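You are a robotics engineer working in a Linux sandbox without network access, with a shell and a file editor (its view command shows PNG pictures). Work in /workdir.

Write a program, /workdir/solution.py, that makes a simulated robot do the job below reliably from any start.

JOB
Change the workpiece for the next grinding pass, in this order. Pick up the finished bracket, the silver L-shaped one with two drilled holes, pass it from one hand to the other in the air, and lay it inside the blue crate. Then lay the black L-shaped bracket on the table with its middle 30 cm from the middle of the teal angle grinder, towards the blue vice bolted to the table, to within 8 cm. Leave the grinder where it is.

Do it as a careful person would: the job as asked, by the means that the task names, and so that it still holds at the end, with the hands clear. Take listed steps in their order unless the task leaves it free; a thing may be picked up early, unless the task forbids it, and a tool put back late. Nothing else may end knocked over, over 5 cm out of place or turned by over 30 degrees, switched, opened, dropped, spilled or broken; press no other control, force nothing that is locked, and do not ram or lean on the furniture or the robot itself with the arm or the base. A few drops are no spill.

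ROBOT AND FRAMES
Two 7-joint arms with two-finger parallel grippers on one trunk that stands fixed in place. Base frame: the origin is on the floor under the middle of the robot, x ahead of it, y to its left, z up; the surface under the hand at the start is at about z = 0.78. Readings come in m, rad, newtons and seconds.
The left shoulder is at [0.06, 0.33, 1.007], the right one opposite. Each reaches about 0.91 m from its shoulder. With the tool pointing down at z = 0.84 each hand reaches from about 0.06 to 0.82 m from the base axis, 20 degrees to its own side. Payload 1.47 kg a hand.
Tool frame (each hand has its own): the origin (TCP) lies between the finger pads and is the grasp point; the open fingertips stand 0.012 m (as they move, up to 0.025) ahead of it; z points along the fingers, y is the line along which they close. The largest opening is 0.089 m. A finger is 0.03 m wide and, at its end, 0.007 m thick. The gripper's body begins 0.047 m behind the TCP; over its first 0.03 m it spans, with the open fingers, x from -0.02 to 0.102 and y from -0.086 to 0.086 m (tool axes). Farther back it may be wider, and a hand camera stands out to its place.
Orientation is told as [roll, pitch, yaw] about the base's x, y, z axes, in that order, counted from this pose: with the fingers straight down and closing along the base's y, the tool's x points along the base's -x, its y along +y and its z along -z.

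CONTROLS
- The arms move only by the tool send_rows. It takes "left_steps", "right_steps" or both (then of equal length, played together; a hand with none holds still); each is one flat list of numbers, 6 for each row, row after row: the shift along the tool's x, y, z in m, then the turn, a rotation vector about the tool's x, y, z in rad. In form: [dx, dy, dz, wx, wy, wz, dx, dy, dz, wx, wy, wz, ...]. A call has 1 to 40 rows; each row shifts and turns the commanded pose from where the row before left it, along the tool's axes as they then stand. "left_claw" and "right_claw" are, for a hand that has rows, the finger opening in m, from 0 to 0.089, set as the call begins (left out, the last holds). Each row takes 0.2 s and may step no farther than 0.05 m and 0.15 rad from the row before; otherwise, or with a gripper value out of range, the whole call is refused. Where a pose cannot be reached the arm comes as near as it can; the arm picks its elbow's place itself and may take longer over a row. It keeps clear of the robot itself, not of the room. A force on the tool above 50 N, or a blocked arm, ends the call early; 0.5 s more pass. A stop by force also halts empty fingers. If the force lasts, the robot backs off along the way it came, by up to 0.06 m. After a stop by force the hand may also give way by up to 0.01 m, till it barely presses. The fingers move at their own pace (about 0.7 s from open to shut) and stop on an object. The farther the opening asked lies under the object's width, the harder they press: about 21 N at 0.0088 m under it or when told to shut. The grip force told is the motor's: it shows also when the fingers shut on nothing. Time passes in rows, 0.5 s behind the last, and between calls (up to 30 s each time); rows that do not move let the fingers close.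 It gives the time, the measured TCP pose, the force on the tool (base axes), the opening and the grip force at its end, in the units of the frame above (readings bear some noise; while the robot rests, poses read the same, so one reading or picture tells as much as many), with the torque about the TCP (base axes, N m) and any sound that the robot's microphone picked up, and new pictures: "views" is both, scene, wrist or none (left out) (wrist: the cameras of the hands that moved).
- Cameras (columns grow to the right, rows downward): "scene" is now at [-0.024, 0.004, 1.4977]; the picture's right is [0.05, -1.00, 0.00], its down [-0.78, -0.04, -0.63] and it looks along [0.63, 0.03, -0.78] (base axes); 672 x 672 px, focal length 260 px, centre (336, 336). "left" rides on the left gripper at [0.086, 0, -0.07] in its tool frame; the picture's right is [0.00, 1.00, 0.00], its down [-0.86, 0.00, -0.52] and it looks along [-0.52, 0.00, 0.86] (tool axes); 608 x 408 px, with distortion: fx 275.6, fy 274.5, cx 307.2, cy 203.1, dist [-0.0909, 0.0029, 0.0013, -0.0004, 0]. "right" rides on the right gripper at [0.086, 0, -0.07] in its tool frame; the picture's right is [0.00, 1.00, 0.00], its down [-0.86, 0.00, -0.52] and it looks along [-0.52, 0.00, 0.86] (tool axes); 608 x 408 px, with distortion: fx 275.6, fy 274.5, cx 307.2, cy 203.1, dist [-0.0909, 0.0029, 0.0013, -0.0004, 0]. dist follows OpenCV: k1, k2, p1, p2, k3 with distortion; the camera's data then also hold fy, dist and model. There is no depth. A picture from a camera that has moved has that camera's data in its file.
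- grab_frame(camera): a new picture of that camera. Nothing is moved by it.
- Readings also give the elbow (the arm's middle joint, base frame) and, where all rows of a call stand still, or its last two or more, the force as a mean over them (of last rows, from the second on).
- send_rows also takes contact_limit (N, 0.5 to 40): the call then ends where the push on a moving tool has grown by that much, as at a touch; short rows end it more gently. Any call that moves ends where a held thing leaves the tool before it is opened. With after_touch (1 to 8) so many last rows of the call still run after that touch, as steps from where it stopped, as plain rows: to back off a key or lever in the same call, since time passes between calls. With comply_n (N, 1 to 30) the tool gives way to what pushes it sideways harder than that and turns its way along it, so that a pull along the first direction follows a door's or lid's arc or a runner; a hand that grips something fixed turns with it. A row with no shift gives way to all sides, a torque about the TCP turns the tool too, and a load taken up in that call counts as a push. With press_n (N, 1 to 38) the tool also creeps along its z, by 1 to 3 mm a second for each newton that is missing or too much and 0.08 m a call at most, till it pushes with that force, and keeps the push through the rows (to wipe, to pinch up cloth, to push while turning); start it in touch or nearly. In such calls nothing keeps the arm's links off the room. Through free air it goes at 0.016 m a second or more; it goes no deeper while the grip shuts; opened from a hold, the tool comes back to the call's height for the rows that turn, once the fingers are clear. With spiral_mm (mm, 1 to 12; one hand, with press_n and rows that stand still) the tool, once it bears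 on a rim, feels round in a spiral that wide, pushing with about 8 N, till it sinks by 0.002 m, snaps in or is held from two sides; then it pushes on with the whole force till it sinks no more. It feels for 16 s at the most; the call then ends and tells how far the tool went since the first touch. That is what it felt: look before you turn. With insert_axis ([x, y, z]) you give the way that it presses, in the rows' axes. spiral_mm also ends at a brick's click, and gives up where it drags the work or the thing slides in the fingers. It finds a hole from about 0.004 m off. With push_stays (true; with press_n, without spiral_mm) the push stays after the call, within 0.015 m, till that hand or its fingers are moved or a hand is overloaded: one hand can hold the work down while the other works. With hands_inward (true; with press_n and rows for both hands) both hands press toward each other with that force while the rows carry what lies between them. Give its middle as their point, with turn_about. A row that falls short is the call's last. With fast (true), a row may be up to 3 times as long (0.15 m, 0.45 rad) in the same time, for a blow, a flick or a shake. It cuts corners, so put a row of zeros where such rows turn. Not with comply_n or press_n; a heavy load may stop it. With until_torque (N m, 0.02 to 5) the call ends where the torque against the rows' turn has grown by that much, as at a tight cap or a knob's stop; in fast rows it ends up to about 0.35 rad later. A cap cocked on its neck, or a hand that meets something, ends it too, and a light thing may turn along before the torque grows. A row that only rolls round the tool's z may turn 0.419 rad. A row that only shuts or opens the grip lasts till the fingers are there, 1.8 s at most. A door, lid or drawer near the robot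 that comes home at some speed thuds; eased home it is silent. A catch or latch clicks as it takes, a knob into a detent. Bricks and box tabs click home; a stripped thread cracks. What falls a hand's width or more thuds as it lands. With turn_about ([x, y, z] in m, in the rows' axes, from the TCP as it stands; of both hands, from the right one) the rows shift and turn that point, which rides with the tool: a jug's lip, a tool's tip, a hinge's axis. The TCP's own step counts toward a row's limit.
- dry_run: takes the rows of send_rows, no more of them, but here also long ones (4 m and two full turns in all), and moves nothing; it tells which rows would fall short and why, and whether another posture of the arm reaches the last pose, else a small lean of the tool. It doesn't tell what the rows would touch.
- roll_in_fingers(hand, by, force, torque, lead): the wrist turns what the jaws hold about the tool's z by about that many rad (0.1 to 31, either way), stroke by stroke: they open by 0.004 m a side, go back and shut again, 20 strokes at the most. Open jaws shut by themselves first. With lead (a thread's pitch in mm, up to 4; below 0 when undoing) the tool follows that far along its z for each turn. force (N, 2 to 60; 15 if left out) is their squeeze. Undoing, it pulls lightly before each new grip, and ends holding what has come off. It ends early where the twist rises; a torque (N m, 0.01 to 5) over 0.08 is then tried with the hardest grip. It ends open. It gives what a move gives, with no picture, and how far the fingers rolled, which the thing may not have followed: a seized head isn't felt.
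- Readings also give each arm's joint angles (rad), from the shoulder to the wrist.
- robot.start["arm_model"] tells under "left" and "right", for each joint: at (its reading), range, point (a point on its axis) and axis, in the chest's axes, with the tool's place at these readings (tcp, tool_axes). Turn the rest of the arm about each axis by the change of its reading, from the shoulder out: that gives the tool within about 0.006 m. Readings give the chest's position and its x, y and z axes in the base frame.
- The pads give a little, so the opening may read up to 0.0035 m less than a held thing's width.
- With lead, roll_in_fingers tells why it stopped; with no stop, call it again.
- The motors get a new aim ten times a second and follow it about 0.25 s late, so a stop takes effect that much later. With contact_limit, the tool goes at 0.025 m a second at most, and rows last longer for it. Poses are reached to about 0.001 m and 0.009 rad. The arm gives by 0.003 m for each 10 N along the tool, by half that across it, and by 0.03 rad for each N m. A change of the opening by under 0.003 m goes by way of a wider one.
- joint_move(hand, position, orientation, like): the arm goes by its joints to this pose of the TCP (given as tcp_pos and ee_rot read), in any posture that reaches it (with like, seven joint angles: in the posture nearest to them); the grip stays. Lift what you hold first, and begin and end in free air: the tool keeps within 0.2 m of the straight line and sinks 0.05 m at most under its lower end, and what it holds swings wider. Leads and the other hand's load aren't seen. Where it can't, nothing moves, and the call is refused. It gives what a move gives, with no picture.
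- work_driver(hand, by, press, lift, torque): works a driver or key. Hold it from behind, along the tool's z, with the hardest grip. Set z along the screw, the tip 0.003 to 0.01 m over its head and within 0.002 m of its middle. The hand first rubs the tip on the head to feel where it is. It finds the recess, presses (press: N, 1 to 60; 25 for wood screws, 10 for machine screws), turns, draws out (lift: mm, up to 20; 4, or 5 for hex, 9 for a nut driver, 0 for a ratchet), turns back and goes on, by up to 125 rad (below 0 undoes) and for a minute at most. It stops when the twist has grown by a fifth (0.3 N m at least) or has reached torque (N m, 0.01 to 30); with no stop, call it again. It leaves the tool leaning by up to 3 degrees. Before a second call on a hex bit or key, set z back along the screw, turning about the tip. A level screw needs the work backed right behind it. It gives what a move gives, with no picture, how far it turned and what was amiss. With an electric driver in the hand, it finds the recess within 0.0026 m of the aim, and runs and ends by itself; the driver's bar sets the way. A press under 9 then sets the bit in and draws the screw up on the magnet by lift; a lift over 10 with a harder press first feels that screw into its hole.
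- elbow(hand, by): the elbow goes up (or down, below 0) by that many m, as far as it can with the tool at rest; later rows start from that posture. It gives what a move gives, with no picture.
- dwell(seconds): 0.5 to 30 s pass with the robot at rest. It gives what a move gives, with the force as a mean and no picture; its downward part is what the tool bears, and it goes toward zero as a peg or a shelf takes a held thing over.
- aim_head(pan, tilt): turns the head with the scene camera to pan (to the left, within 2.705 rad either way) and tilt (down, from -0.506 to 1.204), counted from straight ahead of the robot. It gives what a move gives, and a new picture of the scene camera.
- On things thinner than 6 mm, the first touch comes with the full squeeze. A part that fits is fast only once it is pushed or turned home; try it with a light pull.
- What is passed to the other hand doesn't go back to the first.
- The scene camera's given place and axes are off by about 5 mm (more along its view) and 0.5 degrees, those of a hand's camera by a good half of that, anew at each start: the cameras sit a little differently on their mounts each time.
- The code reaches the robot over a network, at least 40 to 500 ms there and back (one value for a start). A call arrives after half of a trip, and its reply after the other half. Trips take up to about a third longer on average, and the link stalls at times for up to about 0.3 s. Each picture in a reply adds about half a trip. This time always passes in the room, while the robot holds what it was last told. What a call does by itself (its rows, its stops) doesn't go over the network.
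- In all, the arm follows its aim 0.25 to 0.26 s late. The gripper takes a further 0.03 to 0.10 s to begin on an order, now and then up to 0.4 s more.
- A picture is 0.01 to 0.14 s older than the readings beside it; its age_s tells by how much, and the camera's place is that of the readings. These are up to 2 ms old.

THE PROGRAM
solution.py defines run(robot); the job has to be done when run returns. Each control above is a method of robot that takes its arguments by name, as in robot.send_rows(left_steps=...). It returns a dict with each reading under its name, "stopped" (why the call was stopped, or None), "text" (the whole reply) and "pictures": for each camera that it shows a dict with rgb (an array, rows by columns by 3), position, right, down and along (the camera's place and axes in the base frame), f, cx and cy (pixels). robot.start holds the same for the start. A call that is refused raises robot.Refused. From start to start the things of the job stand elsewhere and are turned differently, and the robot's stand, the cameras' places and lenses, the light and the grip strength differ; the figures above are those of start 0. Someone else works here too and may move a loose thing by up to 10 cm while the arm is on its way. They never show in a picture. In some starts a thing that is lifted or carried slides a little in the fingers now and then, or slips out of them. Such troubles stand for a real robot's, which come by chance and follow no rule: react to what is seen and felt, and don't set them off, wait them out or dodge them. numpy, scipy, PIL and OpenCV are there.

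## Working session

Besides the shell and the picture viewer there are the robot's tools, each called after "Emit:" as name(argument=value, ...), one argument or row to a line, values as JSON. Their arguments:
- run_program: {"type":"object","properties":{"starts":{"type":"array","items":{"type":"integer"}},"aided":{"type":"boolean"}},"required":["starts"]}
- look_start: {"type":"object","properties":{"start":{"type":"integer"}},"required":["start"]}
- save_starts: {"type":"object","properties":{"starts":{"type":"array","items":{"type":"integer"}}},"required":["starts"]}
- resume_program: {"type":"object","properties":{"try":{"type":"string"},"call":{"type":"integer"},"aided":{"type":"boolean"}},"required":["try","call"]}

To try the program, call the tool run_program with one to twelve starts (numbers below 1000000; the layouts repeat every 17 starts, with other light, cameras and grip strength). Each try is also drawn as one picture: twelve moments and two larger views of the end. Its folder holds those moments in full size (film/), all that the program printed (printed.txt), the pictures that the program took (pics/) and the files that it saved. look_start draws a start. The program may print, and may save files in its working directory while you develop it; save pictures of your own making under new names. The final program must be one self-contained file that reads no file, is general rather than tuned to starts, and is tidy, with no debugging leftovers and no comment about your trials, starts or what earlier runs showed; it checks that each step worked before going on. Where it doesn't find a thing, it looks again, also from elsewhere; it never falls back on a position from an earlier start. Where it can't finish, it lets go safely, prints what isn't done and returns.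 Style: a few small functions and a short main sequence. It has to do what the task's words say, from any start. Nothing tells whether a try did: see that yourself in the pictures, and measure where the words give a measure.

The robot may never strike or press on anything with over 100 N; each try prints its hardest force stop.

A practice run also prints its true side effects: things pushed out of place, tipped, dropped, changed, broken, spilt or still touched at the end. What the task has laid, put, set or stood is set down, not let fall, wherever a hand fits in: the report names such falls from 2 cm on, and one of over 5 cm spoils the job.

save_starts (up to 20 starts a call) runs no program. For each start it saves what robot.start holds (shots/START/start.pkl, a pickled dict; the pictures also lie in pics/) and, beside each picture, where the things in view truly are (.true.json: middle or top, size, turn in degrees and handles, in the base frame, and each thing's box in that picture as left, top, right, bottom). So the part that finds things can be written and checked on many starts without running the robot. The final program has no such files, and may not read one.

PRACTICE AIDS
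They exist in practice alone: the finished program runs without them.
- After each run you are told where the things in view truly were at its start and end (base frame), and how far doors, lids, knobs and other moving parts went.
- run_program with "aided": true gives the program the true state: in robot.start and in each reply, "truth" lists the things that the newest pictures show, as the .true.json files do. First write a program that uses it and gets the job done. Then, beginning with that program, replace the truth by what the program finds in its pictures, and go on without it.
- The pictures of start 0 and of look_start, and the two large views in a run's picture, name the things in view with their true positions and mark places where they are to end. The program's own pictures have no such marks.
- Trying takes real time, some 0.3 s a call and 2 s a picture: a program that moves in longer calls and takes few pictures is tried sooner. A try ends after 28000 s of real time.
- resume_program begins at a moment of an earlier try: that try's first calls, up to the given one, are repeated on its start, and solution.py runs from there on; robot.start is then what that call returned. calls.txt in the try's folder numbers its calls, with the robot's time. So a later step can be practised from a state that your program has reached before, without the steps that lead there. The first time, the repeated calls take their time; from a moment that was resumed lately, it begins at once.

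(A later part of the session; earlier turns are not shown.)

```bash
cd /workdir; ls; ls my; wc -l my/main.py; sed -n 1,400p my/main.py
```

```text
data
my
pics
runs
shots
solution.py
start0
aided_main.py
base_exp.py
cam.py
dev.py
main.py
p1_geometry.py
p2_plan.py
p3_see.py
sheet.py
sheet0.png
sheet1.png
sheet2.png
sheetw.png
spy.py
t1.py
t2.py
t3.py
t4.py
t5.py
t6.py
t7.py
t_plan.py
truth.py
v.png
842 my/main.py
"""Change the workpiece: silver bracket hand to hand into the crate, black one to the grinder."""
import itertools
from dataclasses import dataclass, replace
from functools import partial

import cv2
import numpy as np
from scipy import ndimage, optimize
from scipy.spatial.transform import Rotation

TABLE = 0.78                    # height of the table top
TUBE = 0.025                    # side of the brackets' square tube
LEGS = {"silver": (0.252, 0.194), "black": (0.237, 0.200)}
HOLES = (0.066, 0.150)          # along the silver bracket's short leg
CRATE = (0.40, 0.30, 0.122)
FLOOR = {"table": TABLE, "crate": TABLE + 0.015}
GRINDER_GAP = 0.30              # from the grinder's middle to the black bracket's
CELL = 0.005                    # of the maps that things are looked for in
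UNSEEN = 0.35                   # the score, from 0 to 1, of an edge that is out of sight
LYING = (0.016, 0.016, 0, 0, 0, 0.1)    # how far off a first guess at a lying bracket may be

SHOULDER = {"left": np.array([0.06, 0.33, 1.007]), "right": np.array([0.06, -0.33, 1.007])}
ARM, WRIST_OFFSET, HAND_LENGTH = 0.645, 0.076, 0.247
MAX_TWIST = 2.5                 # of the hand, from its camera facing away from the shoulder
WIDE, OPEN, LOOSE = 0.089, 0.055, 0.042
CARRY = 1.01                    # height of a hand that takes a bracket over the crate's rim
PASS_GAP = 0.037                # between the two hands' grasp points on the long leg


class Trouble(Exception):
    """A step did not work."""


# ---------------------------------------------------------------- geometry

def wrap(angle):
    return (angle + np.pi) % (2 * np.pi) - np.pi


def frame(x=0.0, y=0.0, z=0.0, yaw=0.0, pitch=0.0, roll=0.0):
    pose = np.eye(4)
    pose[:3, :3] = Rotation.from_euler("ZYX", [yaw, pitch, roll]).as_matrix()
    pose[:3, 3] = x, y, z
    return pose


def apply(pose, points):
    return np.asarray(points) @ pose[:3, :3].T + pose[:3, 3]


def raised(pose, height):
    return frame(z=height) @ pose


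def heading(pose):
    """The way that a frame's x axis faces, seen from above."""
    return np.arctan2(pose[1, 0], pose[0, 0])


def tool_pose(point, facing, lean=0.0):
    """Fingers down, camera towards `facing`; with `lean` the fingers point that way too."""
    return frame(*point, yaw=facing, pitch=-lean, roll=np.pi)


@dataclass
class Body:
    """Boxes, each a low and a high corner, in a frame that stands at `pose`."""
    boxes: np.ndarray
    pose: np.ndarray

    def at(self, pose):
        return replace(self, pose=pose)

    def grown(self, margin):
        return replace(self, boxes=self.boxes + [[-margin], [margin]])

    def middle(self):
        return apply(self.pose, (self.boxes[:, 0].min(0) + self.boxes[:, 1].max(0)) / 2)

    def points(self):
        grids = [np.meshgrid(*[np.linspace(a, b, 2 + int((b - a) / 0.04)) for a, b in box.T])
                 for box in self.boxes]
        return apply(self.pose, np.vstack([np.stack(g, -1).reshape(-1, 3) for g in grids]))

    def distance(self, points):
        """Least distance to each set of points (..., n, 3); below zero inside."""
        local = apply(np.linalg.inv(self.pose), points)
        nearest = np.inf
        for low, high in self.boxes:
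            out = np.maximum(low - local, local - high)
            gap = np.linalg.norm(np.maximum(out, 0), axis=-1) + np.minimum(out.max(-1), 0)
            nearest = np.minimum(nearest, gap.min(-1))
        return nearest

    def hides(self, eye, points):
        """Which of the points lie behind the body, seen from `eye`."""
        back = np.linalg.inv(self.pose)
        eye = apply(back, eye)
        slope = np.float32(np.moveaxis(1 / (apply(back, points) - eye + 1e-12), -1, 0))
        hidden = np.zeros(points.shape[:-1], bool)
        for box in self.boxes:
            low, high = np.float32(box - eye)[..., None, None] * slope
            enter, leave = np.minimum(low, high).max(0), np.maximum(low, high).min(0)
            hidden |= (enter > 0) & (enter < np.minimum(leave, 1))
        return hidden


def body(pose, *spans):
    """A body from boxes given as (x0, x1, y0, y1, z0, z1)."""
    return Body(np.sort(np.reshape(spans, (-1, 3, 2))).transpose(0, 2, 1), pose)


def bracket_body(kind, mirror, pose):
    """Origin at the outer corner, long leg along x, short leg along y times `mirror`."""
    long, short = LEGS[kind]
    return body(pose, (0, long, 0, mirror * TUBE, -TUBE / 2, TUBE / 2),
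                (0, TUBE, mirror * TUBE, mirror * short, -TUBE / 2, TUBE / 2))


def crate_body(pose):
    x, y, top = CRATE[0] / 2, CRATE[1] / 2, CRATE[2]
    walls = [(s * x, s * (x - 0.012), -y, y, 0, top) for s in (1, -1)]
    walls += [(-x, x, s * y, s * (y - 0.012), 0, top) for s in (1, -1)]
    posts = [(s * x, s * (x - 0.025), t * y, t * (y - 0.025), 0, top)
             for s in (1, -1) for t in (1, -1)]
    return body(pose, *walls, *posts)


def grinder_body(pose):
    return body(pose, (-0.15, 0.15, -0.045, 0.045, 0, 0.105), (0.06, 0.185, -0.065, 0.065, 0, 0.04))


def hand_body(pose, opening):
    finger, knuckle = opening / 2, opening / 2 + 0.042
    fingers = [(-0.015, 0.015, s * finger, s * (finger + 0.012), -0.02, 0.025) for s in (1, -1)]
    return body(pose, *fingers, (-0.02, 0.02, -knuckle, knuckle, -0.08, -0.025),
                (0.02, 0.104, -0.022, 0.022, -0.12, -0.047), (-0.045, 0.045, -0.055, 0.055, -0.28, -0.08))


def balance_point(bracket):
    """The centre of mass, in the bracket's own frame."""
    sizes = np.prod(bracket.boxes[:, 1] - bracket.boxes[:, 0], axis=1)
    return np.average(bracket.boxes.mean(1), axis=0, weights=sizes)


def clearance(points, obstacles):
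    return np.min([thing.distance(points) for thing in obstacles], axis=0)


def spare_reach(hand, pose):
    """How much farther the arm could stretch with the tool at `pose`."""
    shoulder = apply(np.linalg.inv(pose), SHOULDER[hand])
    return ARM - np.hypot(shoulder[2] + HAND_LENGTH, np.hypot(*shoulder[:2]) - WRIST_OFFSET)


def twist(hand, pose):
    """About how far the last joint is turned from the middle of its range."""
    out = apply(pose, [0, 0, -HAND_LENGTH]) - SHOULDER[hand]
    return wrap(heading(pose) - np.arctan2(out[1], out[0]))


# ---------------------------------------------------------------- seeing

class View:
    """A picture in log colour, with the bodies that are known to stand in its way."""

    def __init__(self, picture, screens=()):
        self.camera, self.screens = picture, screens
        self.eye = np.asarray(picture["position"])
        self.image = np.log(cv2.GaussianBlur(picture["rgb"].astype(np.float32), (0, 0), 0.7) + 12)

    def pixels(self, points):
        camera = self.camera
        x, y, z = np.moveaxis((points - self.eye) @ np.transpose(
            [camera["right"], camera["down"], camera["along"]]), -1, 0)
        ahead = z > 0.55 * np.hypot(x, y)
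        x, y = x / np.where(ahead, z, 1), y / np.where(ahead, z, 1)
        k1, k2, p1, p2, k3 = camera.get("dist", np.zeros(5))
        r2 = x * x + y * y
        bend = 1 + r2 * (k1 + r2 * (k2 + r2 * k3)) + 2 * (p1 * y + p2 * x)
        column = camera["cx"] + camera["f"] * (x * bend + p2 * r2)
        row = camera["cy"] + camera.get("fy", camera["f"]) * (y * bend + p1 * r2)
        return np.where(ahead, column, -9), row

    def colours(self, points):
        """Brightness, blueness and greenness at points (rows, columns, 3); NaN where unseen."""
        column, row = self.pixels(points)
        for screen in self.screens:
            column[screen.hides(self.eye, points)] = -9
        red, green, blue = cv2.split(cv2.remap(
            self.image, np.float32(column), np.float32(row), cv2.INTER_LINEAR,
            borderValue=(np.nan,) * 3))
        return np.dstack([green, blue - green, green - red])


def table_grid(height, far=1.05, wide=0.8):
    """The points of a level map of the table, CELL apart."""
    x, y = np.mgrid[0.05:far:CELL, -wide:wide:CELL]
    return np.dstack([x, y, np.full_like(x, height)])


def outline_steps(view, corners, heights, poses, gaps):
    """For each pose of a prism, the changes of colour from outside to inside along its outline."""
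    sides = np.roll(corners, -1, axis=0) - corners
    lengths = np.linalg.norm(sides, axis=1)
    parts = [np.linspace(0.006, length - 0.006, 4 + int(length / 0.02)) / length for length in lengths]
    side = np.repeat(np.arange(len(sides)), [len(part) for part in parts])
    spots = np.pad(corners[side] + np.concatenate(parts)[:, None] * sides[side], ((0, 0), (0, 1)))
    turning = np.sign(cv2.contourArea(np.float32(corners), oriented=True))
    normals = turning * (sides / lengths[:, None])[side] @ [[0, -1, 0], [1, 0, 0]]
    turns, origins = poses[:, :3, :3], poses[:, None, :3, 3]
    eyes = (view.eye - origins) @ turns
    facing = ((eyes - spots) * normals).sum(-1) > 0
    spots = spots + np.where(facing == (eyes[..., 2] > 0), *heights)[..., None] * [0, 0, 1]
    probes = np.hstack([spots + gap * normals for gap in (*-gaps, *gaps)])
    inside, outside = np.hsplit(view.colours(probes @ turns.transpose(0, 2, 1) + origins), 2)
    return inside - outside


def stands_out(step, backdrop):
    """How much a change of colour looks like that from the backdrop to a steel bracket."""
    light, cool = step[..., 0], 3 * (step[..., 1] + step[..., 2])
    if backdrop == "table":
        return np.maximum(0, cool + np.maximum(-0.8 * light, 0.4 * light))
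    if backdrop == "crate":
        return np.maximum(0, light - 0.5 * cool)
    return np.hypot(light, cool)


def bracket_match(backdrop, view, bracket, poses, gaps):
    (long, side), short = bracket.boxes[0].sum(0)[:2], max(bracket.boxes[1, :, 1], key=abs)
    corners = np.array([(0, 0), (long, 0), (long, side), (TUBE, side), (TUBE, short), (0, short)])
    rise = stands_out(outline_steps(view, corners, (-TUBE / 2, TUBE / 2), poses, gaps), backdrop)
    return rise / (rise + 0.4)


def crate_match(view, crate, poses, gaps):
    corners = np.array([(1, 1), (-1, 1), (-1, -1), (1, -1)]) * CRATE[:2] / 2
    steps = outline_steps(view, corners, (0, CRATE[2]), poses, gaps)
    return 0.2 + 0.7 * np.tanh(4 * steps[..., 1:].sum(-1))


def fit(match, view, thing, leeway, pivot=None):
    """Shift and turn a body till its outline matches; gives it and the score.

    `leeway` is how far off it may be along and about its own axes."""
    middle = apply(np.linalg.inv(thing.pose), thing.middle() if pivot is None else pivot)
    gaps = np.linalg.norm(thing.middle() - view.eye) / view.camera["f"] + np.array([0.001, 0.004])
    axes = np.diag(leeway)[np.nonzero(leeway)]

    def poses(amounts):
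        moves = amounts.T @ axes
        result = np.tile(np.eye(4), (len(moves), 1, 1))
        result[:, :3, :3] = Rotation.from_rotvec(moves[:, 3:]).as_matrix()
        result[:, :3, 3] = moves[:, :3] + middle - result[:, :3, :3] @ middle
        return thing.pose @ result

    def mismatch(amounts):
        return -np.nan_to_num(match(view, thing, poses(amounts), gaps), nan=UNSEEN).mean(1)

    best = optimize.differential_evolution(
        mismatch, [(-1, 1)] * len(axes), x0=np.zeros(len(axes)), popsize=20, maxiter=10 * len(axes),
        recombination=0.9, tol=0.004, seed=0, polish=False, vectorized=True, updating="deferred")
    pose = poses(best.x[:, None])
    scores = match(view, thing, pose, gaps)
    return thing.at(pose[0]), np.nanmean(np.append(scores, [UNSEEN] * 10))


def shifted(image, offset):
    """The map with each cell showing what lies `offset` (x, y) from it."""
    move = np.float32([[1, 0, -offset[1] / CELL], [0, 1, -offset[0] / CELL]])
    return cv2.warpAffine(image, move, image.shape[1::-1], borderMode=cv2.BORDER_REPLICATE)


def l_shapes(view, kind, backdrop):
    """Places where two grey bars meet squarely: (strength, both ways that a bracket may lie)."""
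    grid = table_grid(FLOOR[backdrop] + TUBE / 2)
    image = view.colours(grid)
    grey = np.clip((0.26 - np.abs(image[..., 1:] - 0.03).max(-1)) / 0.1, 0, 1)
    angles = np.radians(np.arange(0, 360, 5))
    legs = []
    for angle in angles:
        along, across = frame(yaw=angle)[:2, :2].T
        rise = np.fmin(*[stands_out(image - shifted(image, way * across), backdrop)
                         for way in (0.03, -0.03)])
        bar = np.nan_to_num(grey * np.clip(rise / 0.8, 0, 1), nan=UNSEEN)
        legs.append([sum(shifted(bar, part * (length - TUBE) * along)
                         for part in np.linspace(0.1, 1, 10)) / 10 for length in LEGS[kind]])
    legs = np.array(legs)
    scores = np.concatenate([legs[:, 0] * np.roll(legs[:, 1], -mirror * len(angles) // 4, axis=0)
                             for mirror in (1, -1)])
    best = scores.max(0)
    peaks = np.argwhere((best == ndimage.maximum_filter(best, 11)) & (best > 0.3))
    for i, j in sorted(peaks, key=lambda peak: -best[tuple(peak)])[:5]:
        flipped, turn = divmod(scores[:, i, j].argmax(), len(angles))
        first = angles[turn] - flipped * np.pi / 2
        yield best[i, j], [
            bracket_body(kind, mirror, frame(*grid[i, j], yaw) @ frame(-TUBE / 2, -mirror * TUBE / 2))
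            for mirror, yaw in ((1, first), (-1, first + np.pi / 2))]


def along_leg(bracket, leg, distances):
    """Points on the middle of a leg's upper face."""
    spots = np.tile(bracket.boxes[leg].mean(0) + [0, 0, TUBE / 2], (len(distances), 1))
    spots[:, leg] = np.sign(spots[:, leg]) * distances
    return apply(bracket.pose, spots)


def shade(view, bracket):
    """How much brighter the bracket is than what lies around it."""
    tops = np.array([along_leg(bracket, leg, np.linspace(0.08, 0.18, 12)) for leg in (0, 1)])
    around = np.vstack([tops + bracket.pose[:3, :3] @ [x, y, -TUBE]
                        for x in (0.05, -0.05) for y in (0.05, -0.05)])
    return np.nanmedian(view.colours(tops)[..., 0]) - np.nanmedian(view.colours(around)[..., 0])


def hole_contrast(view, bracket):
    """How plainly the fainter of the finished bracket's two holes shows."""
    spots = np.array([along_leg(bracket, 1, hole + np.linspace(-0.016, 0.016, 17)) for hole in HOLES])
    light = view.colours(spots)[..., 0]
    return (np.minimum(light[:, :-8], light[:, 8:]) - light[:, 4:-4]).max(1).min()


def patches(view, height, weigh):
    """The map's patches of one colour, the strongest first, each as (points, weights)."""
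    grid = table_grid(height, 1.3, 1.2)
    tint = view.colours(grid)[..., 1:]
    weight = np.nan_to_num(weigh(*np.moveaxis(tint - np.nanmedian(tint, axis=(0, 1)), -1, 0))).clip(0)
    labels, count = ndimage.label(cv2.blur(np.float32(weight > 0), (5, 5)) > 0.4)
    masses = ndimage.sum(weight, labels, np.arange(1, count + 1))
    masks = [labels == index + 1 for index in np.argsort(-masses)[:4] if masses[index] > 3]
    return [(grid[mask], weight[mask]) for mask in masks]


def blue(blueness, greenness):
    return (blueness - 0.21) * (greenness < 0.3)


def teal(blueness, greenness):
    return (greenness - 0.2) * (greenness > blueness)


def see_crate(view, guesses=()):
    """The crate: the box whose outline fits the largest blue patch. None if there is none."""
    guesses = list(guesses)
    for points, _ in patches(view, TABLE + 0.08, blue)[:1]:
        middle, _, angle = cv2.minAreaRect(np.float32(points[:, :2]))
        guesses += [crate_body(frame(*middle, TABLE, np.radians(angle + turn))) for turn in (0, 90)]
    fits = [fit(crate_match, view, guess, [0.06, 0.06, 0, 0, 0, 0.2]) for guess in guesses]
    crate, score = max(fits, key=lambda found: found[1], default=(None, 0))
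    return crate if score > 0.45 else None


def see_grinder(view):
    """The grinder: a long teal patch, whose wider end is the head with the disc."""
    for points, weights in patches(view, TABLE + 0.05, teal)[:1]:
        spots = points[weights > 0, :2]
        axis = np.linalg.svd(spots - spots.mean(0), full_matrices=False)[2][0]
        along = spots @ axis
        low, high = np.percentile(along, [0.5, 99.5])
        if 0.18 < high - low < 0.4:
            if along.mean() < (low + high) / 2:
                along, low = -along, -high
            tail, neck = (spots[abs(along - low - at) < 0.03].mean(0) for at in (0.04, 0.15))
            return grinder_body(frame(*tail, TABLE, np.arctan2(*(neck - tail)[::-1])) @ frame(x=0.10))
    return None


def see_vice(view, crate):
    """The middle of the vice: the largest blue patch away from the crate."""
    for points, weights in patches(view, TABLE + 0.08, blue):
        if weights.sum() > 30 and np.linalg.norm(points.mean(0) - crate.middle()) > 0.3:
            return points.mean(0)
    return None


def see_bracket(view, kind, backdrop):
    """The silver or black bracket as it lies on the table or in the crate, or None."""
    best, most = None, 0.28
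    for strength, guesses in l_shapes(view, kind, backdrop):
        fits = [fit(partial(bracket_match, backdrop), view, guess, LYING) for guess in guesses]
        bracket, score = max(fits, key=lambda found: found[1])
        silver = np.interp(np.nan_to_num(shade(view, bracket)), [-0.55, -0.3], [0, 1])
        if hole_contrast(view, bracket) > 0.4:
            silver = 1.7
        merit = strength * score * (silver if kind == "silver" else 1 - silver)
        if score > 0.48 and merit > most:
            best, most = bracket, merit
    return best


def see_again(view, bracket, backdrop):
    """The bracket if it lies about where it is expected, else None."""
    seen, score = fit(partial(bracket_match, backdrop), view, bracket, LYING)
    return seen if score > 0.46 else None


# ---------------------------------------------------------------- planning

def grip_on(bracket, leg, side, offset, lean):
```

```bash
cd /workdir; sed -n 400,900p my/main.py
```

```text
def grip_on(bracket, leg, side, offset, lean):
    """The tool pose on a leg, `offset` from the balance point towards the leg's free end.

    The camera faces that end (side 1) or the corner (side -1)."""
    spot = bracket.boxes[leg].mean(0)
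    way = np.sign(spot[leg])
    spot[leg] = balance_point(bracket)[leg] + way * (offset - side * 0.01 * np.sin(lean))
    spot[2] = 0.025 * np.cos(lean) + 0.015 * abs(np.sin(lean)) - TUBE / 2 + 0.002
    return bracket.pose @ tool_pose(spot, leg * np.pi / 2 + (way * side < 0) * np.pi, lean)


def viewpoint(grip, bracket):
    """Where the hand has the whole bracket in sight before it goes down to `grip`."""
    pose = raised(grip, 0.07) @ frame(z=-0.12)
    ahead = apply(np.linalg.inv(pose), bracket.middle())[0]
    return pose @ frame(x=max(0, ahead + 0.02))


def strain(hand, poses):
    """What it costs the arm to take these poses; infinite where it cannot."""
    reach = min(spare_reach(hand, pose) for pose in poses)
    turn = max(abs(twist(hand, pose)) for pose in poses)
    if reach < 0.012 or turn > MAX_TWIST:
        return np.inf
    return 12 * max(0, 0.05 - reach) + 0.05 * turn + 0.4 * max(0, turn - 1.6)


def cramp(room):
    """What it costs to work with this much room; infinite where it is too little."""
    return np.where(room < 0.006, np.inf, 40 * np.maximum(0, 0.035 - room))


def best_grip(bracket, options, obstacles):
    """Of (hand, grip, cost) options, the hand and grip that do best, or None."""
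    best, least = None, np.inf
    for hand, grip, cost in sorted(options, key=lambda option: option[2]):
        way_in = [grip, raised(grip, 0.05), viewpoint(grip, bracket)]
        cost += strain(hand, way_in) if cost < least else 0
        if cost < least:
            points = np.vstack([hand_body(pose, OPEN).points() for pose in way_in])
            cost += cramp(clearance(points, obstacles))
            if cost < least and bracket.distance(points) > 0.006:
                best, least = (hand, grip), cost
    return best


def lifting_grips(bracket, hands):
    """Grips close enough to the balance point for the bracket to stay level."""
    choices = itertools.product(hands, (0, 1), (1, -1), (-0.02, -0.01, 0, 0.01, 0.02),
                                np.arange(0, 0.95, 0.15))
    return [(hand, grip_on(bracket, leg, side, offset, lean), lean + 10 * abs(offset) + 0.4 * leg)
            for hand, leg, side, offset, lean in choices]


def giving_grips(bracket, hand):
    """Grips on the long leg that leave the other hand room by the balance point."""
    grips = [(grip_on(bracket, 0, side, -PASS_GAP / 2, lean), lean)
             for side in (1, -1) for lean in (0, 0.15, 0.3)]
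    return [(hand, grip, 5 * lean + 0.2 * abs(heading(grip))) for grip, lean in grips]


def best_place(hand, tool, held, spots, obstacles):
    """The tool pose that lays `held` level at one of the (x, y, z, cost) spots, with room."""
    level = frame(yaw=heading(held.pose)) @ np.linalg.inv(held.pose)
    level = frame(*-apply(level, held.middle())) @ level
    points = apply(level, np.vstack([held.points(), hand_body(tool, LOOSE).points()]))
    best, least = None, np.inf
    for turn in np.radians(np.arange(-180, 180, 10)):
        costs = cramp(clearance(apply(frame(yaw=turn), points) + spots[:, None, :3], obstacles))
        costs += spots[:, 3]
        goal = frame(*spots[costs.argmin(), :3], yaw=turn) @ level @ tool
        cost = costs.min() + strain(hand, [goal, raised(goal, 0.16)])
        cost += 0.15 * abs(turn_between(hand, tool, goal))
        if cost < least:
            best, least = goal, cost
    if best is None:
        raise Trouble("there is no room to lay the bracket down")
    return best


def turn_between(hand, start, goal):
    """The turn about the vertical that keeps the last joint within its range."""
    change = twist(hand, goal) - twist(hand, start)
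    return change + wrap(heading(goal) - heading(start) - change)


# ---------------------------------------------------------------- moving

class Arms:
    """The robot with its latest readings."""

    def __init__(self, robot):
        self.robot, self.state = robot, robot.start

    def pose(self, hand):
        roll, pitch, yaw = self.state[hand + "_ee_rot"]
        return frame(*self.state[hand + "_tcp_pos"], yaw, pitch, roll) @ frame(pitch=np.pi)

    def picture(self, camera):
        return self.robot.grab_frame(camera=camera)["pictures"][camera]

    def send(self, hand, rows, opening=None, **options):
        options[hand + "_steps"] = np.ravel(rows).tolist()
        if opening is not None:
            options[hand + "_claw"] = opening
        self.state = self.robot.send_rows(**options)
        return not self.state["stopped"]

    def move(self, hand, *goals, step=0.04, **options):
        """Go through the goals on straight lines; tells whether nothing stopped the hand."""
        path = [self.pose(hand)]
        for goal in goals:
            path += line(hand, path[-1], goal, step)
        steps = [np.linalg.inv(a) @ b for a, b in zip(path, path[1:])]
        rows = [[*s[:3, 3], *Rotation.from_matrix(s[:3, :3]).as_rotvec()] for s in steps]
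        return all(self.send(hand, rows[i:i + 40], **options) for i in range(0, len(rows), 40))

    def feel(self, hand, goal, force):
        """Go slowly to the goal or to a touch; gives the distance that is left."""
        self.move(hand, goal, step=0.01, contact_limit=force)
        return np.linalg.norm((self.pose(hand) - goal)[:3, 3])

    def fingers(self, hand, opening):
        self.send(hand, np.zeros(6), opening)

    def holds(self, hand):
        return TUBE - 0.006 < self.state[hand + "_width"] < 1.45 * TUBE and self.state[hand + "_grip_force"] > 5

    def swing(self, hand, goal):
        """Take the empty hand through free air to `goal`, arriving with the elbow up."""
        sign = np.sign(self.robot.start["arm_model"][hand]["axis"][0][2])
        turn = twist(hand, goal)
        angles = Rotation.from_matrix((goal @ frame(pitch=np.pi))[:3, :3]).as_euler("xyz")
        try:
            self.state = self.robot.joint_move(
                hand=hand, position=goal[:3, 3].tolist(), orientation=angles.tolist(),
                like=[sign * wrap(heading(goal) - turn), 0.1, 0.0, 1.6, 0.0, 1.5, -sign * turn])
        except self.robot.Refused as e:
            print("REFUSED", e)
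            self.move(hand, goal)

    def park(self, hand):
        """Swing the arm out to its side, clear of the head camera's view."""
        side, tool = np.sign(SHOULDER[hand][1]), self.pose(hand)
        goal = tool_pose([0.10, side * 0.76, 1.14], side * 1.1)
        if np.abs(tool - goal).max() > 0.03:
            if tool[2, 2] > -0.5:
                self.move(hand, tool @ frame(z=-0.08), step=0.02, opening=OPEN)
            elif tool[2, 3] < CARRY:
                self.move(hand, raised(tool, CARRY + 0.02 - tool[2, 3]), step=0.02)
            self.swing(hand, goal)
            self.fingers(hand, WIDE)


def line(hand, start, goal, step):
    """Poses from start to goal, each near enough to the last for one row."""
    shift, turn = (goal - start)[:3, 3], turn_between(hand, start, goal)
    lean = Rotation.from_matrix(start[:3, :3].T @ (frame(yaw=-turn) @ goal)[:3, :3]).as_rotvec()
    count = int(max(np.linalg.norm(shift) / step, (abs(turn) + np.linalg.norm(lean)) / 0.13)) + 1
    poses = []
    for part in np.arange(1, count + 1) / count:
        pose = frame(*start[:3, 3] + part * shift, yaw=part * turn)
        pose[:3, :3] = pose[:3, :3] @ start[:3, :3] @ Rotation.from_rotvec(part * lean).as_matrix()
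        poses.append(pose)
    return poses


# ---------------------------------------------------------------- the job

class Bench(Arms):
    """The robot together with what it has last seen of the table."""

    def __init__(self, robot):
        super().__init__(robot)
        self.crate = self.grinder = self.vice = None
        self.lying = {}         # brackets on the table, by kind
        self.held = {}          # brackets in the tool's frame, by hand
        self.passed = False

    def view(self, camera, *screens):
        hands = [hand_body(self.pose(hand), self.state[hand + "_width"]) for hand in SHOULDER]
        return View(self.picture(camera), [*hands, *screens])

    def obstacles(self, kind):
        return [self.crate, self.grinder] + [b for k, b in self.lying.items() if k != kind]

    def backdrop(self, bracket):
        """What a lying bracket lies on."""
        spot = apply(np.linalg.inv(self.crate.pose) @ bracket.pose, balance_point(bracket))
        return "crate" if (np.abs(spot) < np.divide(CRATE, 2))[:2].all() else "table"

    def load(self, hand):
        """The bracket in a hand, in the base frame."""
        if not self.holds(hand):
            raise Trouble(f"the bracket is not in the {hand} hand")
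        return self.held[hand].at(self.pose(hand) @ self.held[hand].pose)

    def target(self):
        """Where the black bracket's middle belongs."""
        middle = self.grinder.middle()[:2]
        way = self.vice[:2] - middle
        return middle + GRINDER_GAP * way / np.linalg.norm(way)


def survey(bench):
    """Clear the view and find the crate, the grinder and the vice with the head camera."""
    for hand in SHOULDER:
        bench.park(hand)
    crate = grinder = vice = None
    for pan, tilt in ((0.2, 0.9), (0.7, 0.75), (-0.4, 0.9), (0.0, 1.1)):
        view = View(bench.robot.aim_head(pan=pan, tilt=tilt)["pictures"]["scene"])
        crate, grinder = crate or see_crate(view), grinder or see_grinder(view)
        if crate and vice is None:
            vice = see_vice(view, crate)
        if grinder and vice is not None:
            bench.crate, bench.grinder, bench.vice = crate, grinder, vice
            return
    raise Trouble("cannot find all of the crate, the grinder and the vice")


def look_over(bench, hand, x, y):
    """Put a hand's camera high over a spot, looking down."""
    bench.swing(hand, tool_pose([x, y, 1.14], 0.0, 0.4))


def look_at_crate(bench, hand):
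    look_over(bench, hand, *bench.crate.middle()[:2])
    bench.crate = see_crate(bench.view(hand), [bench.crate]) or bench.crate


def find(bench, kind):
    """Look for a bracket with the head camera, then from above with the hands' cameras."""
    walls = bench.crate.grown(0.012)
    bracket = see_bracket(bench.view("scene", walls), kind, "table")
    lookouts = [(0.66, 0.2, "table"), (0.42, -0.01, "table"), (0.62, -0.3, "table")]
    if kind == "silver":
        lookouts.insert(0, (*bench.crate.middle()[:2], "crate"))
    for x, y, backdrop in lookouts:
        if bracket is None:
            hand = "left" if y > 0 else "right"
            look_over(bench, hand, x, y)
            bracket = see_bracket(bench.view(hand, walls), kind, backdrop)
            bench.park(hand)
    if bracket is None:
        raise Trouble(f"cannot find the {kind} bracket")
    return bracket


def grasp(bench, kind, bracket, grips):
    """Close a hand on a bracket, following it if it is moved meanwhile; gives the hand."""
    hand = None
    for _ in range(6):
        choice = best_grip(bracket, grips(bracket), bench.obstacles(kind))
        if choice is None:
            raise Trouble(f"there is no way to grip the {kind} bracket")
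        if hand not in (None, choice[0]):
            bench.park(hand)
        hand, grip = choice
        backdrop, hold = bench.backdrop(bracket), np.linalg.inv(bracket.pose) @ grip
        bench.swing(hand, viewpoint(grip, bracket) @ frame(z=-0.04))
        bench.move(hand, viewpoint(grip, bracket), opening=WIDE)
        seen = see_bracket(bench.view(hand, bench.crate.grown(0.005)), kind, backdrop)
        if seen is None:
            raise Trouble(f"the {kind} bracket is no longer where it was seen")
        unmoved = np.abs(seen.points() - bracket.points()).max() < 0.035
        bracket, grip = seen, seen.pose @ hold
        if unmoved and spare_reach(hand, grip) > 0.005:
            if bench.feel(hand, raised(grip, 0.06), 6) < 0.01 and see_again(bench.view(hand), bracket, backdrop):
                bench.fingers(hand, OPEN)
                if bench.feel(hand, grip, 6) < 0.006:
                    bench.fingers(hand, 0.0)
                    bench.held[hand] = bracket.at(np.linalg.inv(hold))
                    bench.load(hand)
                    return hand
            bench.move(hand, raised(grip, 0.06), viewpoint(grip, bracket), step=0.02)
        bench.move(hand, bench.pose(hand) @ frame(z=-0.04))
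    raise Trouble(f"cannot get hold of the {kind} bracket")


def carry(bench, hand, *goals):
    """Move a hand that holds a bracket, and see that it still does."""
    arrived = bench.move(hand, *goals, step=0.025)
    bench.load(hand)
    if not arrived or np.abs(bench.pose(hand) - goals[-1]).max() > 0.05:
        raise Trouble(f"the {hand} hand did not get where it should")


def set_down(bench, hand, goal):
    """Lower the held bracket till it rests, let go and draw the hand back."""
    left = bench.feel(hand, raised(goal, -0.004), 10)
    bench.load(hand)
    if left > 0.035:
        raise Trouble("the bracket met something on its way down")
    bench.fingers(hand, LOOSE)
    bracket = bench.held.pop(hand)
    bracket = bracket.at(goal @ bracket.pose)
    bench.move(hand, raised(goal, 0.14), viewpoint(goal, bracket), step=0.025)
    bench.fingers(hand, WIDE)
    return bracket


def spots_about(middle, height, reach, cost):
    """A grid of (x, y, z, cost) spots for a bracket's middle."""
    steps = np.arange(-reach, reach + 0.001, 0.01)
    return np.array([(middle[0] + x, middle[1] + y, height + TUBE / 2, cost * np.hypot(x, y))
                     for x in steps for y in steps if np.hypot(x, y) <= reach])


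def present(bench, giver):
    """Hold the bracket out over free table, upright and facing the other hand."""
    spots = np.array([[(x, y, TABLE)] for x in (0.45, 0.48) for y in np.linspace(-0.1, 0.1, 11)])
    x, y, _ = spots[clearance(spots, [bench.crate, bench.grinder]).argmax(), 0]
    tool, bracket = bench.pose(giver), bench.load(giver)
    turn = frame(yaw=-heading(tool)) @ frame(*-apply(bracket.pose, bracket.boxes[0].mean(0)))
    level = frame(x, y, 1.0) @ turn @ tool
    upright = frame(x, y, 1.05, roll=-np.sign(SHOULDER[giver][1]) * np.pi / 2) @ turn @ tool
    carry(bench, giver, raised(tool, 0.16), level, upright)


def taking_grip(bench, giver, taker):
    """Look at how the bracket sits in the giver's hand; gives it and the grip from across."""
    tool, bracket = bench.pose(giver), bench.load(giver)
    leg = apply(bracket.pose, bracket.boxes[0].mean(0))
    slant = frame(roll=-np.sign(SHOULDER[taker][1]) * 0.75)
    bench.move(taker, tool_pose(leg, 0.0) @ slant @ frame(x=0.02, z=-0.18), opening=WIDE)
    bench.load(giver)
    seen, score = fit(partial(bracket_match, "air"), bench.view(taker), bracket,
                      [0.025, 0, 0.025, 0, 0.4, 0], tool[:3, 3])
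    if score < 0.45:
        raise Trouble("the bracket sits askew in the hand")
    flipped = Body((seen.boxes * [1, -1, 1]), seen.pose @ frame(roll=np.pi))
    flipped.boxes.sort(axis=1)
    side = np.sign(seen.pose[:3, 0] @ tool[:3, 0])
    for offset in np.arange(0, 0.036, 0.001):
        grip = grip_on(flipped, 0, side, offset, 0) @ frame(z=0.006)
        if hand_body(tool, TUBE).distance(hand_body(grip, TUBE).points()) > 0.006:
            return flipped, grip
    raise Trouble("the bracket has slid too far in the hand")


def hand_over(bench, giver, taker):
    """Pass the held bracket in the air; the giver lets go once the taker has it."""
    bracket, grip = taking_grip(bench, giver, taker)
    bench.move(taker, grip @ frame(z=-0.13), grip @ frame(z=-0.06), opening=OPEN, step=0.025)
    bench.load(giver)
    if bench.feel(taker, grip, 5) > 0.006:
        raise Trouble("the hands got in each other's way")
    bench.fingers(taker, 0.0)
    if not bench.holds(taker):
        raise Trouble("the second hand did not get hold of the bracket")
    bench.held = {taker: bracket.at(np.linalg.inv(grip) @ bracket.pose)}
    bench.fingers(giver, OPEN)
    bench.move(giver, bench.pose(giver) @ frame(z=-0.07), step=0.02)
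    bench.load(taker)
    bench.passed = True
    side = np.sign(SHOULDER[giver][1])
    bench.move(giver, tool_pose(grip[:3, 3] + [0, side * 0.38, 0.04], 0.0), opening=WIDE)
    carry(bench, taker, tool_pose([*grip[:2, 3], CARRY], 0.0))


def lay_in_crate(bench, hand):
    """Lay the held bracket where it and the hand stay farthest from the crate's walls."""
    for _ in range(3):
        crate = bench.crate
        spots = spots_about(crate.middle(), FLOOR["crate"], 0.08, 1)
        goal = best_place(hand, bench.pose(hand), bench.load(hand), spots, [crate])
        carry(bench, hand, raised(goal, CARRY - goal[2, 3]))
        seen = see_crate(bench.view(hand, bench.load(hand).grown(0.008)), [crate]) or crate
        if np.linalg.norm(seen.middle() - crate.middle()) < 0.015:
            bracket = set_down(bench, hand, goal)
            if not see_again(bench.view(hand, crate), bracket, "crate"):
                raise Trouble("the silver bracket does not lie where it was laid")
            return
        bench.crate = seen
    raise Trouble("the crate does not stay in its place")


def put_away_finished(bench):
    """Pick up the silver bracket, pass it to the other hand and lay it in the crate."""
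    giver, taker = ("right", "left") if bench.crate.middle()[1] > 0 else ("left", "right")
    bracket = find(bench, "silver")
    look_at_crate(bench, taker)
    if bench.passed:
        grasp(bench, "silver", bracket, partial(lifting_grips, hands=[taker]))
        carry(bench, taker, raised(bench.pose(taker), CARRY - bench.pose(taker)[2, 3]))
    else:
        grasp(bench, "silver", bracket, partial(giving_grips, hand=giver))
        present(bench, giver)
        hand_over(bench, giver, taker)
    lay_in_crate(bench, taker)


def set_out_blank(bench):
    """Lay the black bracket at its distance from the grinder, towards the vice."""
    hand = grasp(bench, "black", find(bench, "black"), partial(lifting_grips, hands=SHOULDER))
    tool, bracket = bench.pose(hand), bench.load(hand)
    spots = spots_about(bench.target(), TABLE, 0.04, 30)
    goal = best_place(hand, tool, bracket, spots, bench.obstacles("black"))
    carry(bench, hand, raised(tool, 0.06), raised(tool, 0.06) @ frame(z=-0.11), raised(goal, 0.16))
    set_down(bench, hand, goal)
    survey(bench)
    if np.linalg.norm(find(bench, "black").middle()[:2] - bench.target()) > 0.055:
        raise Trouble("the black bracket does not lie where it belongs")


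def free_hands(bench):
    """Draw empty hands back, and lay what is still held on the table."""
    loaded = [hand for hand in bench.held if bench.holds(hand)]
    for hand in SHOULDER:
        if hand not in loaded:
            bench.park(hand)
    for hand in loaded:
        tool = bench.pose(hand)
        bench.move(hand, tool_pose([*tool[:2, 3], CARRY], heading(tool)))
        spots = spots_about(bench.target() - [0.05, 0], TABLE, 0.06, 2)
        goal = best_place(hand, bench.pose(hand), bench.load(hand), spots, bench.obstacles(None))
        carry(bench, hand, raised(goal, CARRY - goal[2, 3]))
        set_down(bench, hand, goal)
        bench.park(hand)


def attempt(bench, step):
    """Do a step, starting it afresh when it fails; tells whether it got done."""
    for _ in range(6):
        try:
            free_hands(bench)
            survey(bench)
            step(bench)
            return True
        except (Trouble, bench.robot.Refused) as trouble:
            print(f"Setback: {trouble}.")
    return False


def run(robot):
    bench = Bench(robot)
    if not attempt(bench, put_away_finished):
        print("Not done: the silver bracket is not laid in the crate, the black one not set out.")
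    elif not attempt(bench, set_out_blank):
        print("Not done: the black bracket is not laid by the grinder.")
    else:
        print("Done.")
    free_hands(bench)
```

```bash
cd /workdir; cat my/spy.py; echo ------; cat my/dev.py; echo ------; cat my/t7.py; echo -----; cat my/sheet.py; echo ----; cat my/truth.py; ls data runs
```

```text
# ================= development only
import pickle, os, time
class Spy:
    def __init__(s,r):
        s.r=r; s.start=r.start; s.Refused=r.Refused; s.log=[]; s.state=r.start; s.truth={}; s.tag=''; s.note(r.start)
    def note(s,out):
        for t in out.get('truth',[]): s.truth[t['name']]=t
    def __getattr__(s,name):
        def call(**kw):
            out=getattr(s.r,name)(**kw); s.note(out)
            if 'clock' in out: s.state=out
            for c,p in (out.get('pictures') or {}).items():
                q=dict(p); q['rgb']=cv2.imencode('.png',p['rgb'])[1]
                s.log.append(dict(tag=s.tag,camera=c,picture=q,truth=dict(s.truth),state={k:v for k,v in s.state.items() if k not in('pictures','truth','text','arm_model')}))
            h=kw.get('hand') or ('left' if 'left_steps' in kw else 'right' if 'right_steps' in kw else None)
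            if h and 'clock' in out:
                A=Arms(s); A.state=out; P=A.pose(h); rel=''
                for n in ('drilled steel bracket','black steel bracket'):
                    t=s.truth.get(n)
                    if t and A.holds(h) and np.linalg.norm(P[:3,3]-t['centre'])<0.15:
                        rel+=' in hand %s tilt %s'%(np.round(apply(np.linalg.inv(P),t['centre'])*1000),t['tilt'])
                print('  %.1f %s %s %s n%d p%s hd%.0f w%.4f g%.0f fz%.1f j%s%s %s'%(out['clock'],s.tag,name[:5],h[0],len(kw.get(h+'_steps',[]))//6,np.round(P[:3,3],3),np.degrees(heading(P)),out[h+'_width'],out[h+'_grip_force'],out[h+'_wrist_force'][2],np.round(out[h+'_joint angles'],1),rel,(out['stopped'] or '').replace('the force on the tool changed by as much as was asked','touch').split('; the comm')[0][:150]),{k:v for k,v in out.items() if k not in s.start and k!='pictures' and 'joints allow' not in k and 'mean' not in k and k!='truth'} or '',file=s.f,flush=True)
            return out
        return call
    def save(s):
        os.makedirs('/workdir/data',exist_ok=True)
        pickle.dump(s.log,open('/workdir/data/'+os.path.basename(os.getcwd())+'.pkl','wb'))
_run=run
def run(robot):
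    spy=Spy(robot); spy.f=open('trace.txt','w')
    try: _run(spy)
    finally: spy.save()
------
import glob,pickle,time,sys
exec(open('/workdir/my/main.py').read())
from sheet import tile
import truth as TR
NAME={'silver':'drilled steel bracket','black':'black steel bracket'}
def runs(pat='*'):
    for f in sorted(glob.glob(f'/workdir/data/{pat}.pkl')):
        yield f.split('/')[-1][:-4],pickle.load(open(f,'rb'))
def pic(e):
    p=dict(e['picture']); p['rgb']=cv2.imdecode(p['rgb'],1); return p
def tb(t,kind):
    a=np.radians(t['yaw']-90); L=LEGS[kind]; m=1
    if t['tilt']>90: m=-1; a+=np.pi
    return bracket_body(kind,m,frame(*t['centre'],yaw=a)@frame(-L[0]/2,-m*L[1]/2))
def tcrate(T):
    c=T['finished parts crate']; return crate_body(frame(*c['centre'][:2],TABLE,np.radians(c['yaw'])))
def arms_of(e):
    A=Arms.__new__(Arms); A.state=e['state']; return A
def hands(e):
    A=arms_of(e); return [hand_body(A.pose(h),A.state[h+'_width']) for h in SHOULDER]
def err(b,t): return np.round((b.middle()-t.middle())*1000).astype(int).tolist(),round(np.degrees(wrap(heading(b.pose)-heading(t.pose))),1)
def draw(v,bodies,cols=((0,255,0),(0,0,255),(255,255,0),(255,0,255))):
    im=v.camera['rgb'][:,:,::-1].copy()
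    for b,col in zip(bodies,cols):
        for lo,hi in b.boxes:
            for ax in range(3):
                for c in itertools.product(*[(lo[k],hi[k]) if k!=ax else (0,) for k in range(3)]):
                    P=np.tile(np.array(c,float),(30,1)); P[:,ax]=np.linspace(lo[ax],hi[ax],30)
                    for x,y in zip(*v.pixels(apply(b.pose,P))):
                        if abs(x)<2000 and abs(y)<2000: cv2.circle(im,(int(round(x)),int(round(y))),1,col,-1)
    return im
------
exec(open('dev.py').read())
_fit=fit; S=[]
def fit(*a,**k):
    r=_fit(*a,**k); S.append(r[1]); return r
def e2(b,t): return 'None' if b is None else '%3d,%3d,%3.0f'%(*err(b,t)[0][:2],(err(b,t)[1]+90)%180-90)
for n,L in runs('00[56]*'):
    T=L[0]['truth']; tc=tcrate(T); out=[]
    g=T['angle grinder']; tg=grinder_body(frame(*g['centre'][:2],TABLE,np.radians(g['yaw'])))
    out.append('G '+str(err(see_grinder(View(pic(L[0]))),tg)).replace('np.float64',''))
    for i in (0,1,20):
        e=L[i]; S.clear(); sc=hands(e)
        if i==20: sc.append(tb(e['truth'][NAME['silver']],'silver').grown(.008))
        c=see_crate(View(pic(e),sc),[c] if i else []); out.append(e2(c,tc)+' %.2f'%max(S)); c=c or tc
    for i,k,bd in ((4,'silver','table'),(27,'black','table'),(23,'silver','crate')):
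        e=L[i]; t=tb(e['truth'][NAME[k]],k); S.clear(); v=View(pic(e),hands(e)+([tc] if i==23 else []))
        for d in (frame(),frame(.03,.035,yaw=.2),frame(-.05,0)): see_again(v,t.at(t.pose@d),bd)
        out.append('%.2f %.2f %.2f'%tuple(S))
    print(n[9:].ljust(2),' | '.join(out))
-----
import sys,pickle,cv2,numpy as np,glob
def load(n):
    L=pickle.load(open(glob.glob(f'/workdir/data/{int(n):03d}_*.pkl')[0],'rb'))
    for e in L: e['picture']['rgb']=cv2.imdecode(e['picture']['rgb'],1)
    return L
def tile(ims,cols,w=400,h=268):
    ims=[cv2.resize(i,(w,h),interpolation=cv2.INTER_AREA) for i in ims]
    while len(ims)%cols: ims.append(np.zeros_like(ims[0]))
    return np.vstack([np.hstack(ims[k:k+cols]) for k in range(0,len(ims),cols)])
if __name__=='__main__':
    L=load(sys.argv[1])
    if len(sys.argv)==2: print(' '.join(f"{i}:{e['tag']}/{e['camera'][0]}" for i,e in enumerate(L)))
    else:
        ims=[]
        for i in sys.argv[2:]:
            e=L[int(i)]; im=e['picture']['rgb'][:,:,::-1].copy()
            if e['camera']=='scene': im=im[150:490,80:588].copy()
            cv2.putText(im,f"{i} {e['tag']} {e['camera']}",(5,20),0,0.7,(0,0,255),2); ims.append(im)
        cv2.imwrite('/workdir/my/v.png',tile(ims,3))
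----
import json,pickle
def truth(i):
    d={}
    for c in ('scene','left','right'):
        for t in json.load(open(f'/workdir/shots/{i}/pics/000_{c}.true.json'))['things']:
            d.setdefault(t['name'],t)
    return d
def start(i): return pickle.load(open(f'/workdir/shots/{i}/start.pkl','rb'))
if __name__=='__main__':
  for i in range(20):
    d=truth(i); s=start(i)
    print('==',i,s['left_tcp_pos'],s['right_tcp_pos'],s['head pan, tilt'],s['chest position'])
    for n,t in d.items():
        if n in('spindle lock button','grinder switch','coarse grinding disc'): continue
        print('  ',n,t.get('centre',t.get('top')),t.get('size'),t.get('yaw'),t.get('tilt'))
data:
004_start0.pkl
005_start0.pkl
006_start1.pkl
006_start10.pkl
006_start11.pkl
006_start12.pkl
006_start2.pkl
006_start3.pkl
006_start4.pkl
006_start5.pkl
006_start6.pkl
006_start7.pkl
006_start8.pkl
006_start9.pkl

runs:
002_start6
003_start0
004_start0
005_start0
006_start1
006_start10
006_start11
006_start12
006_start2
006_start3
006_start4
006_start5
006_start6
006_start7
006_start8
006_start9
```

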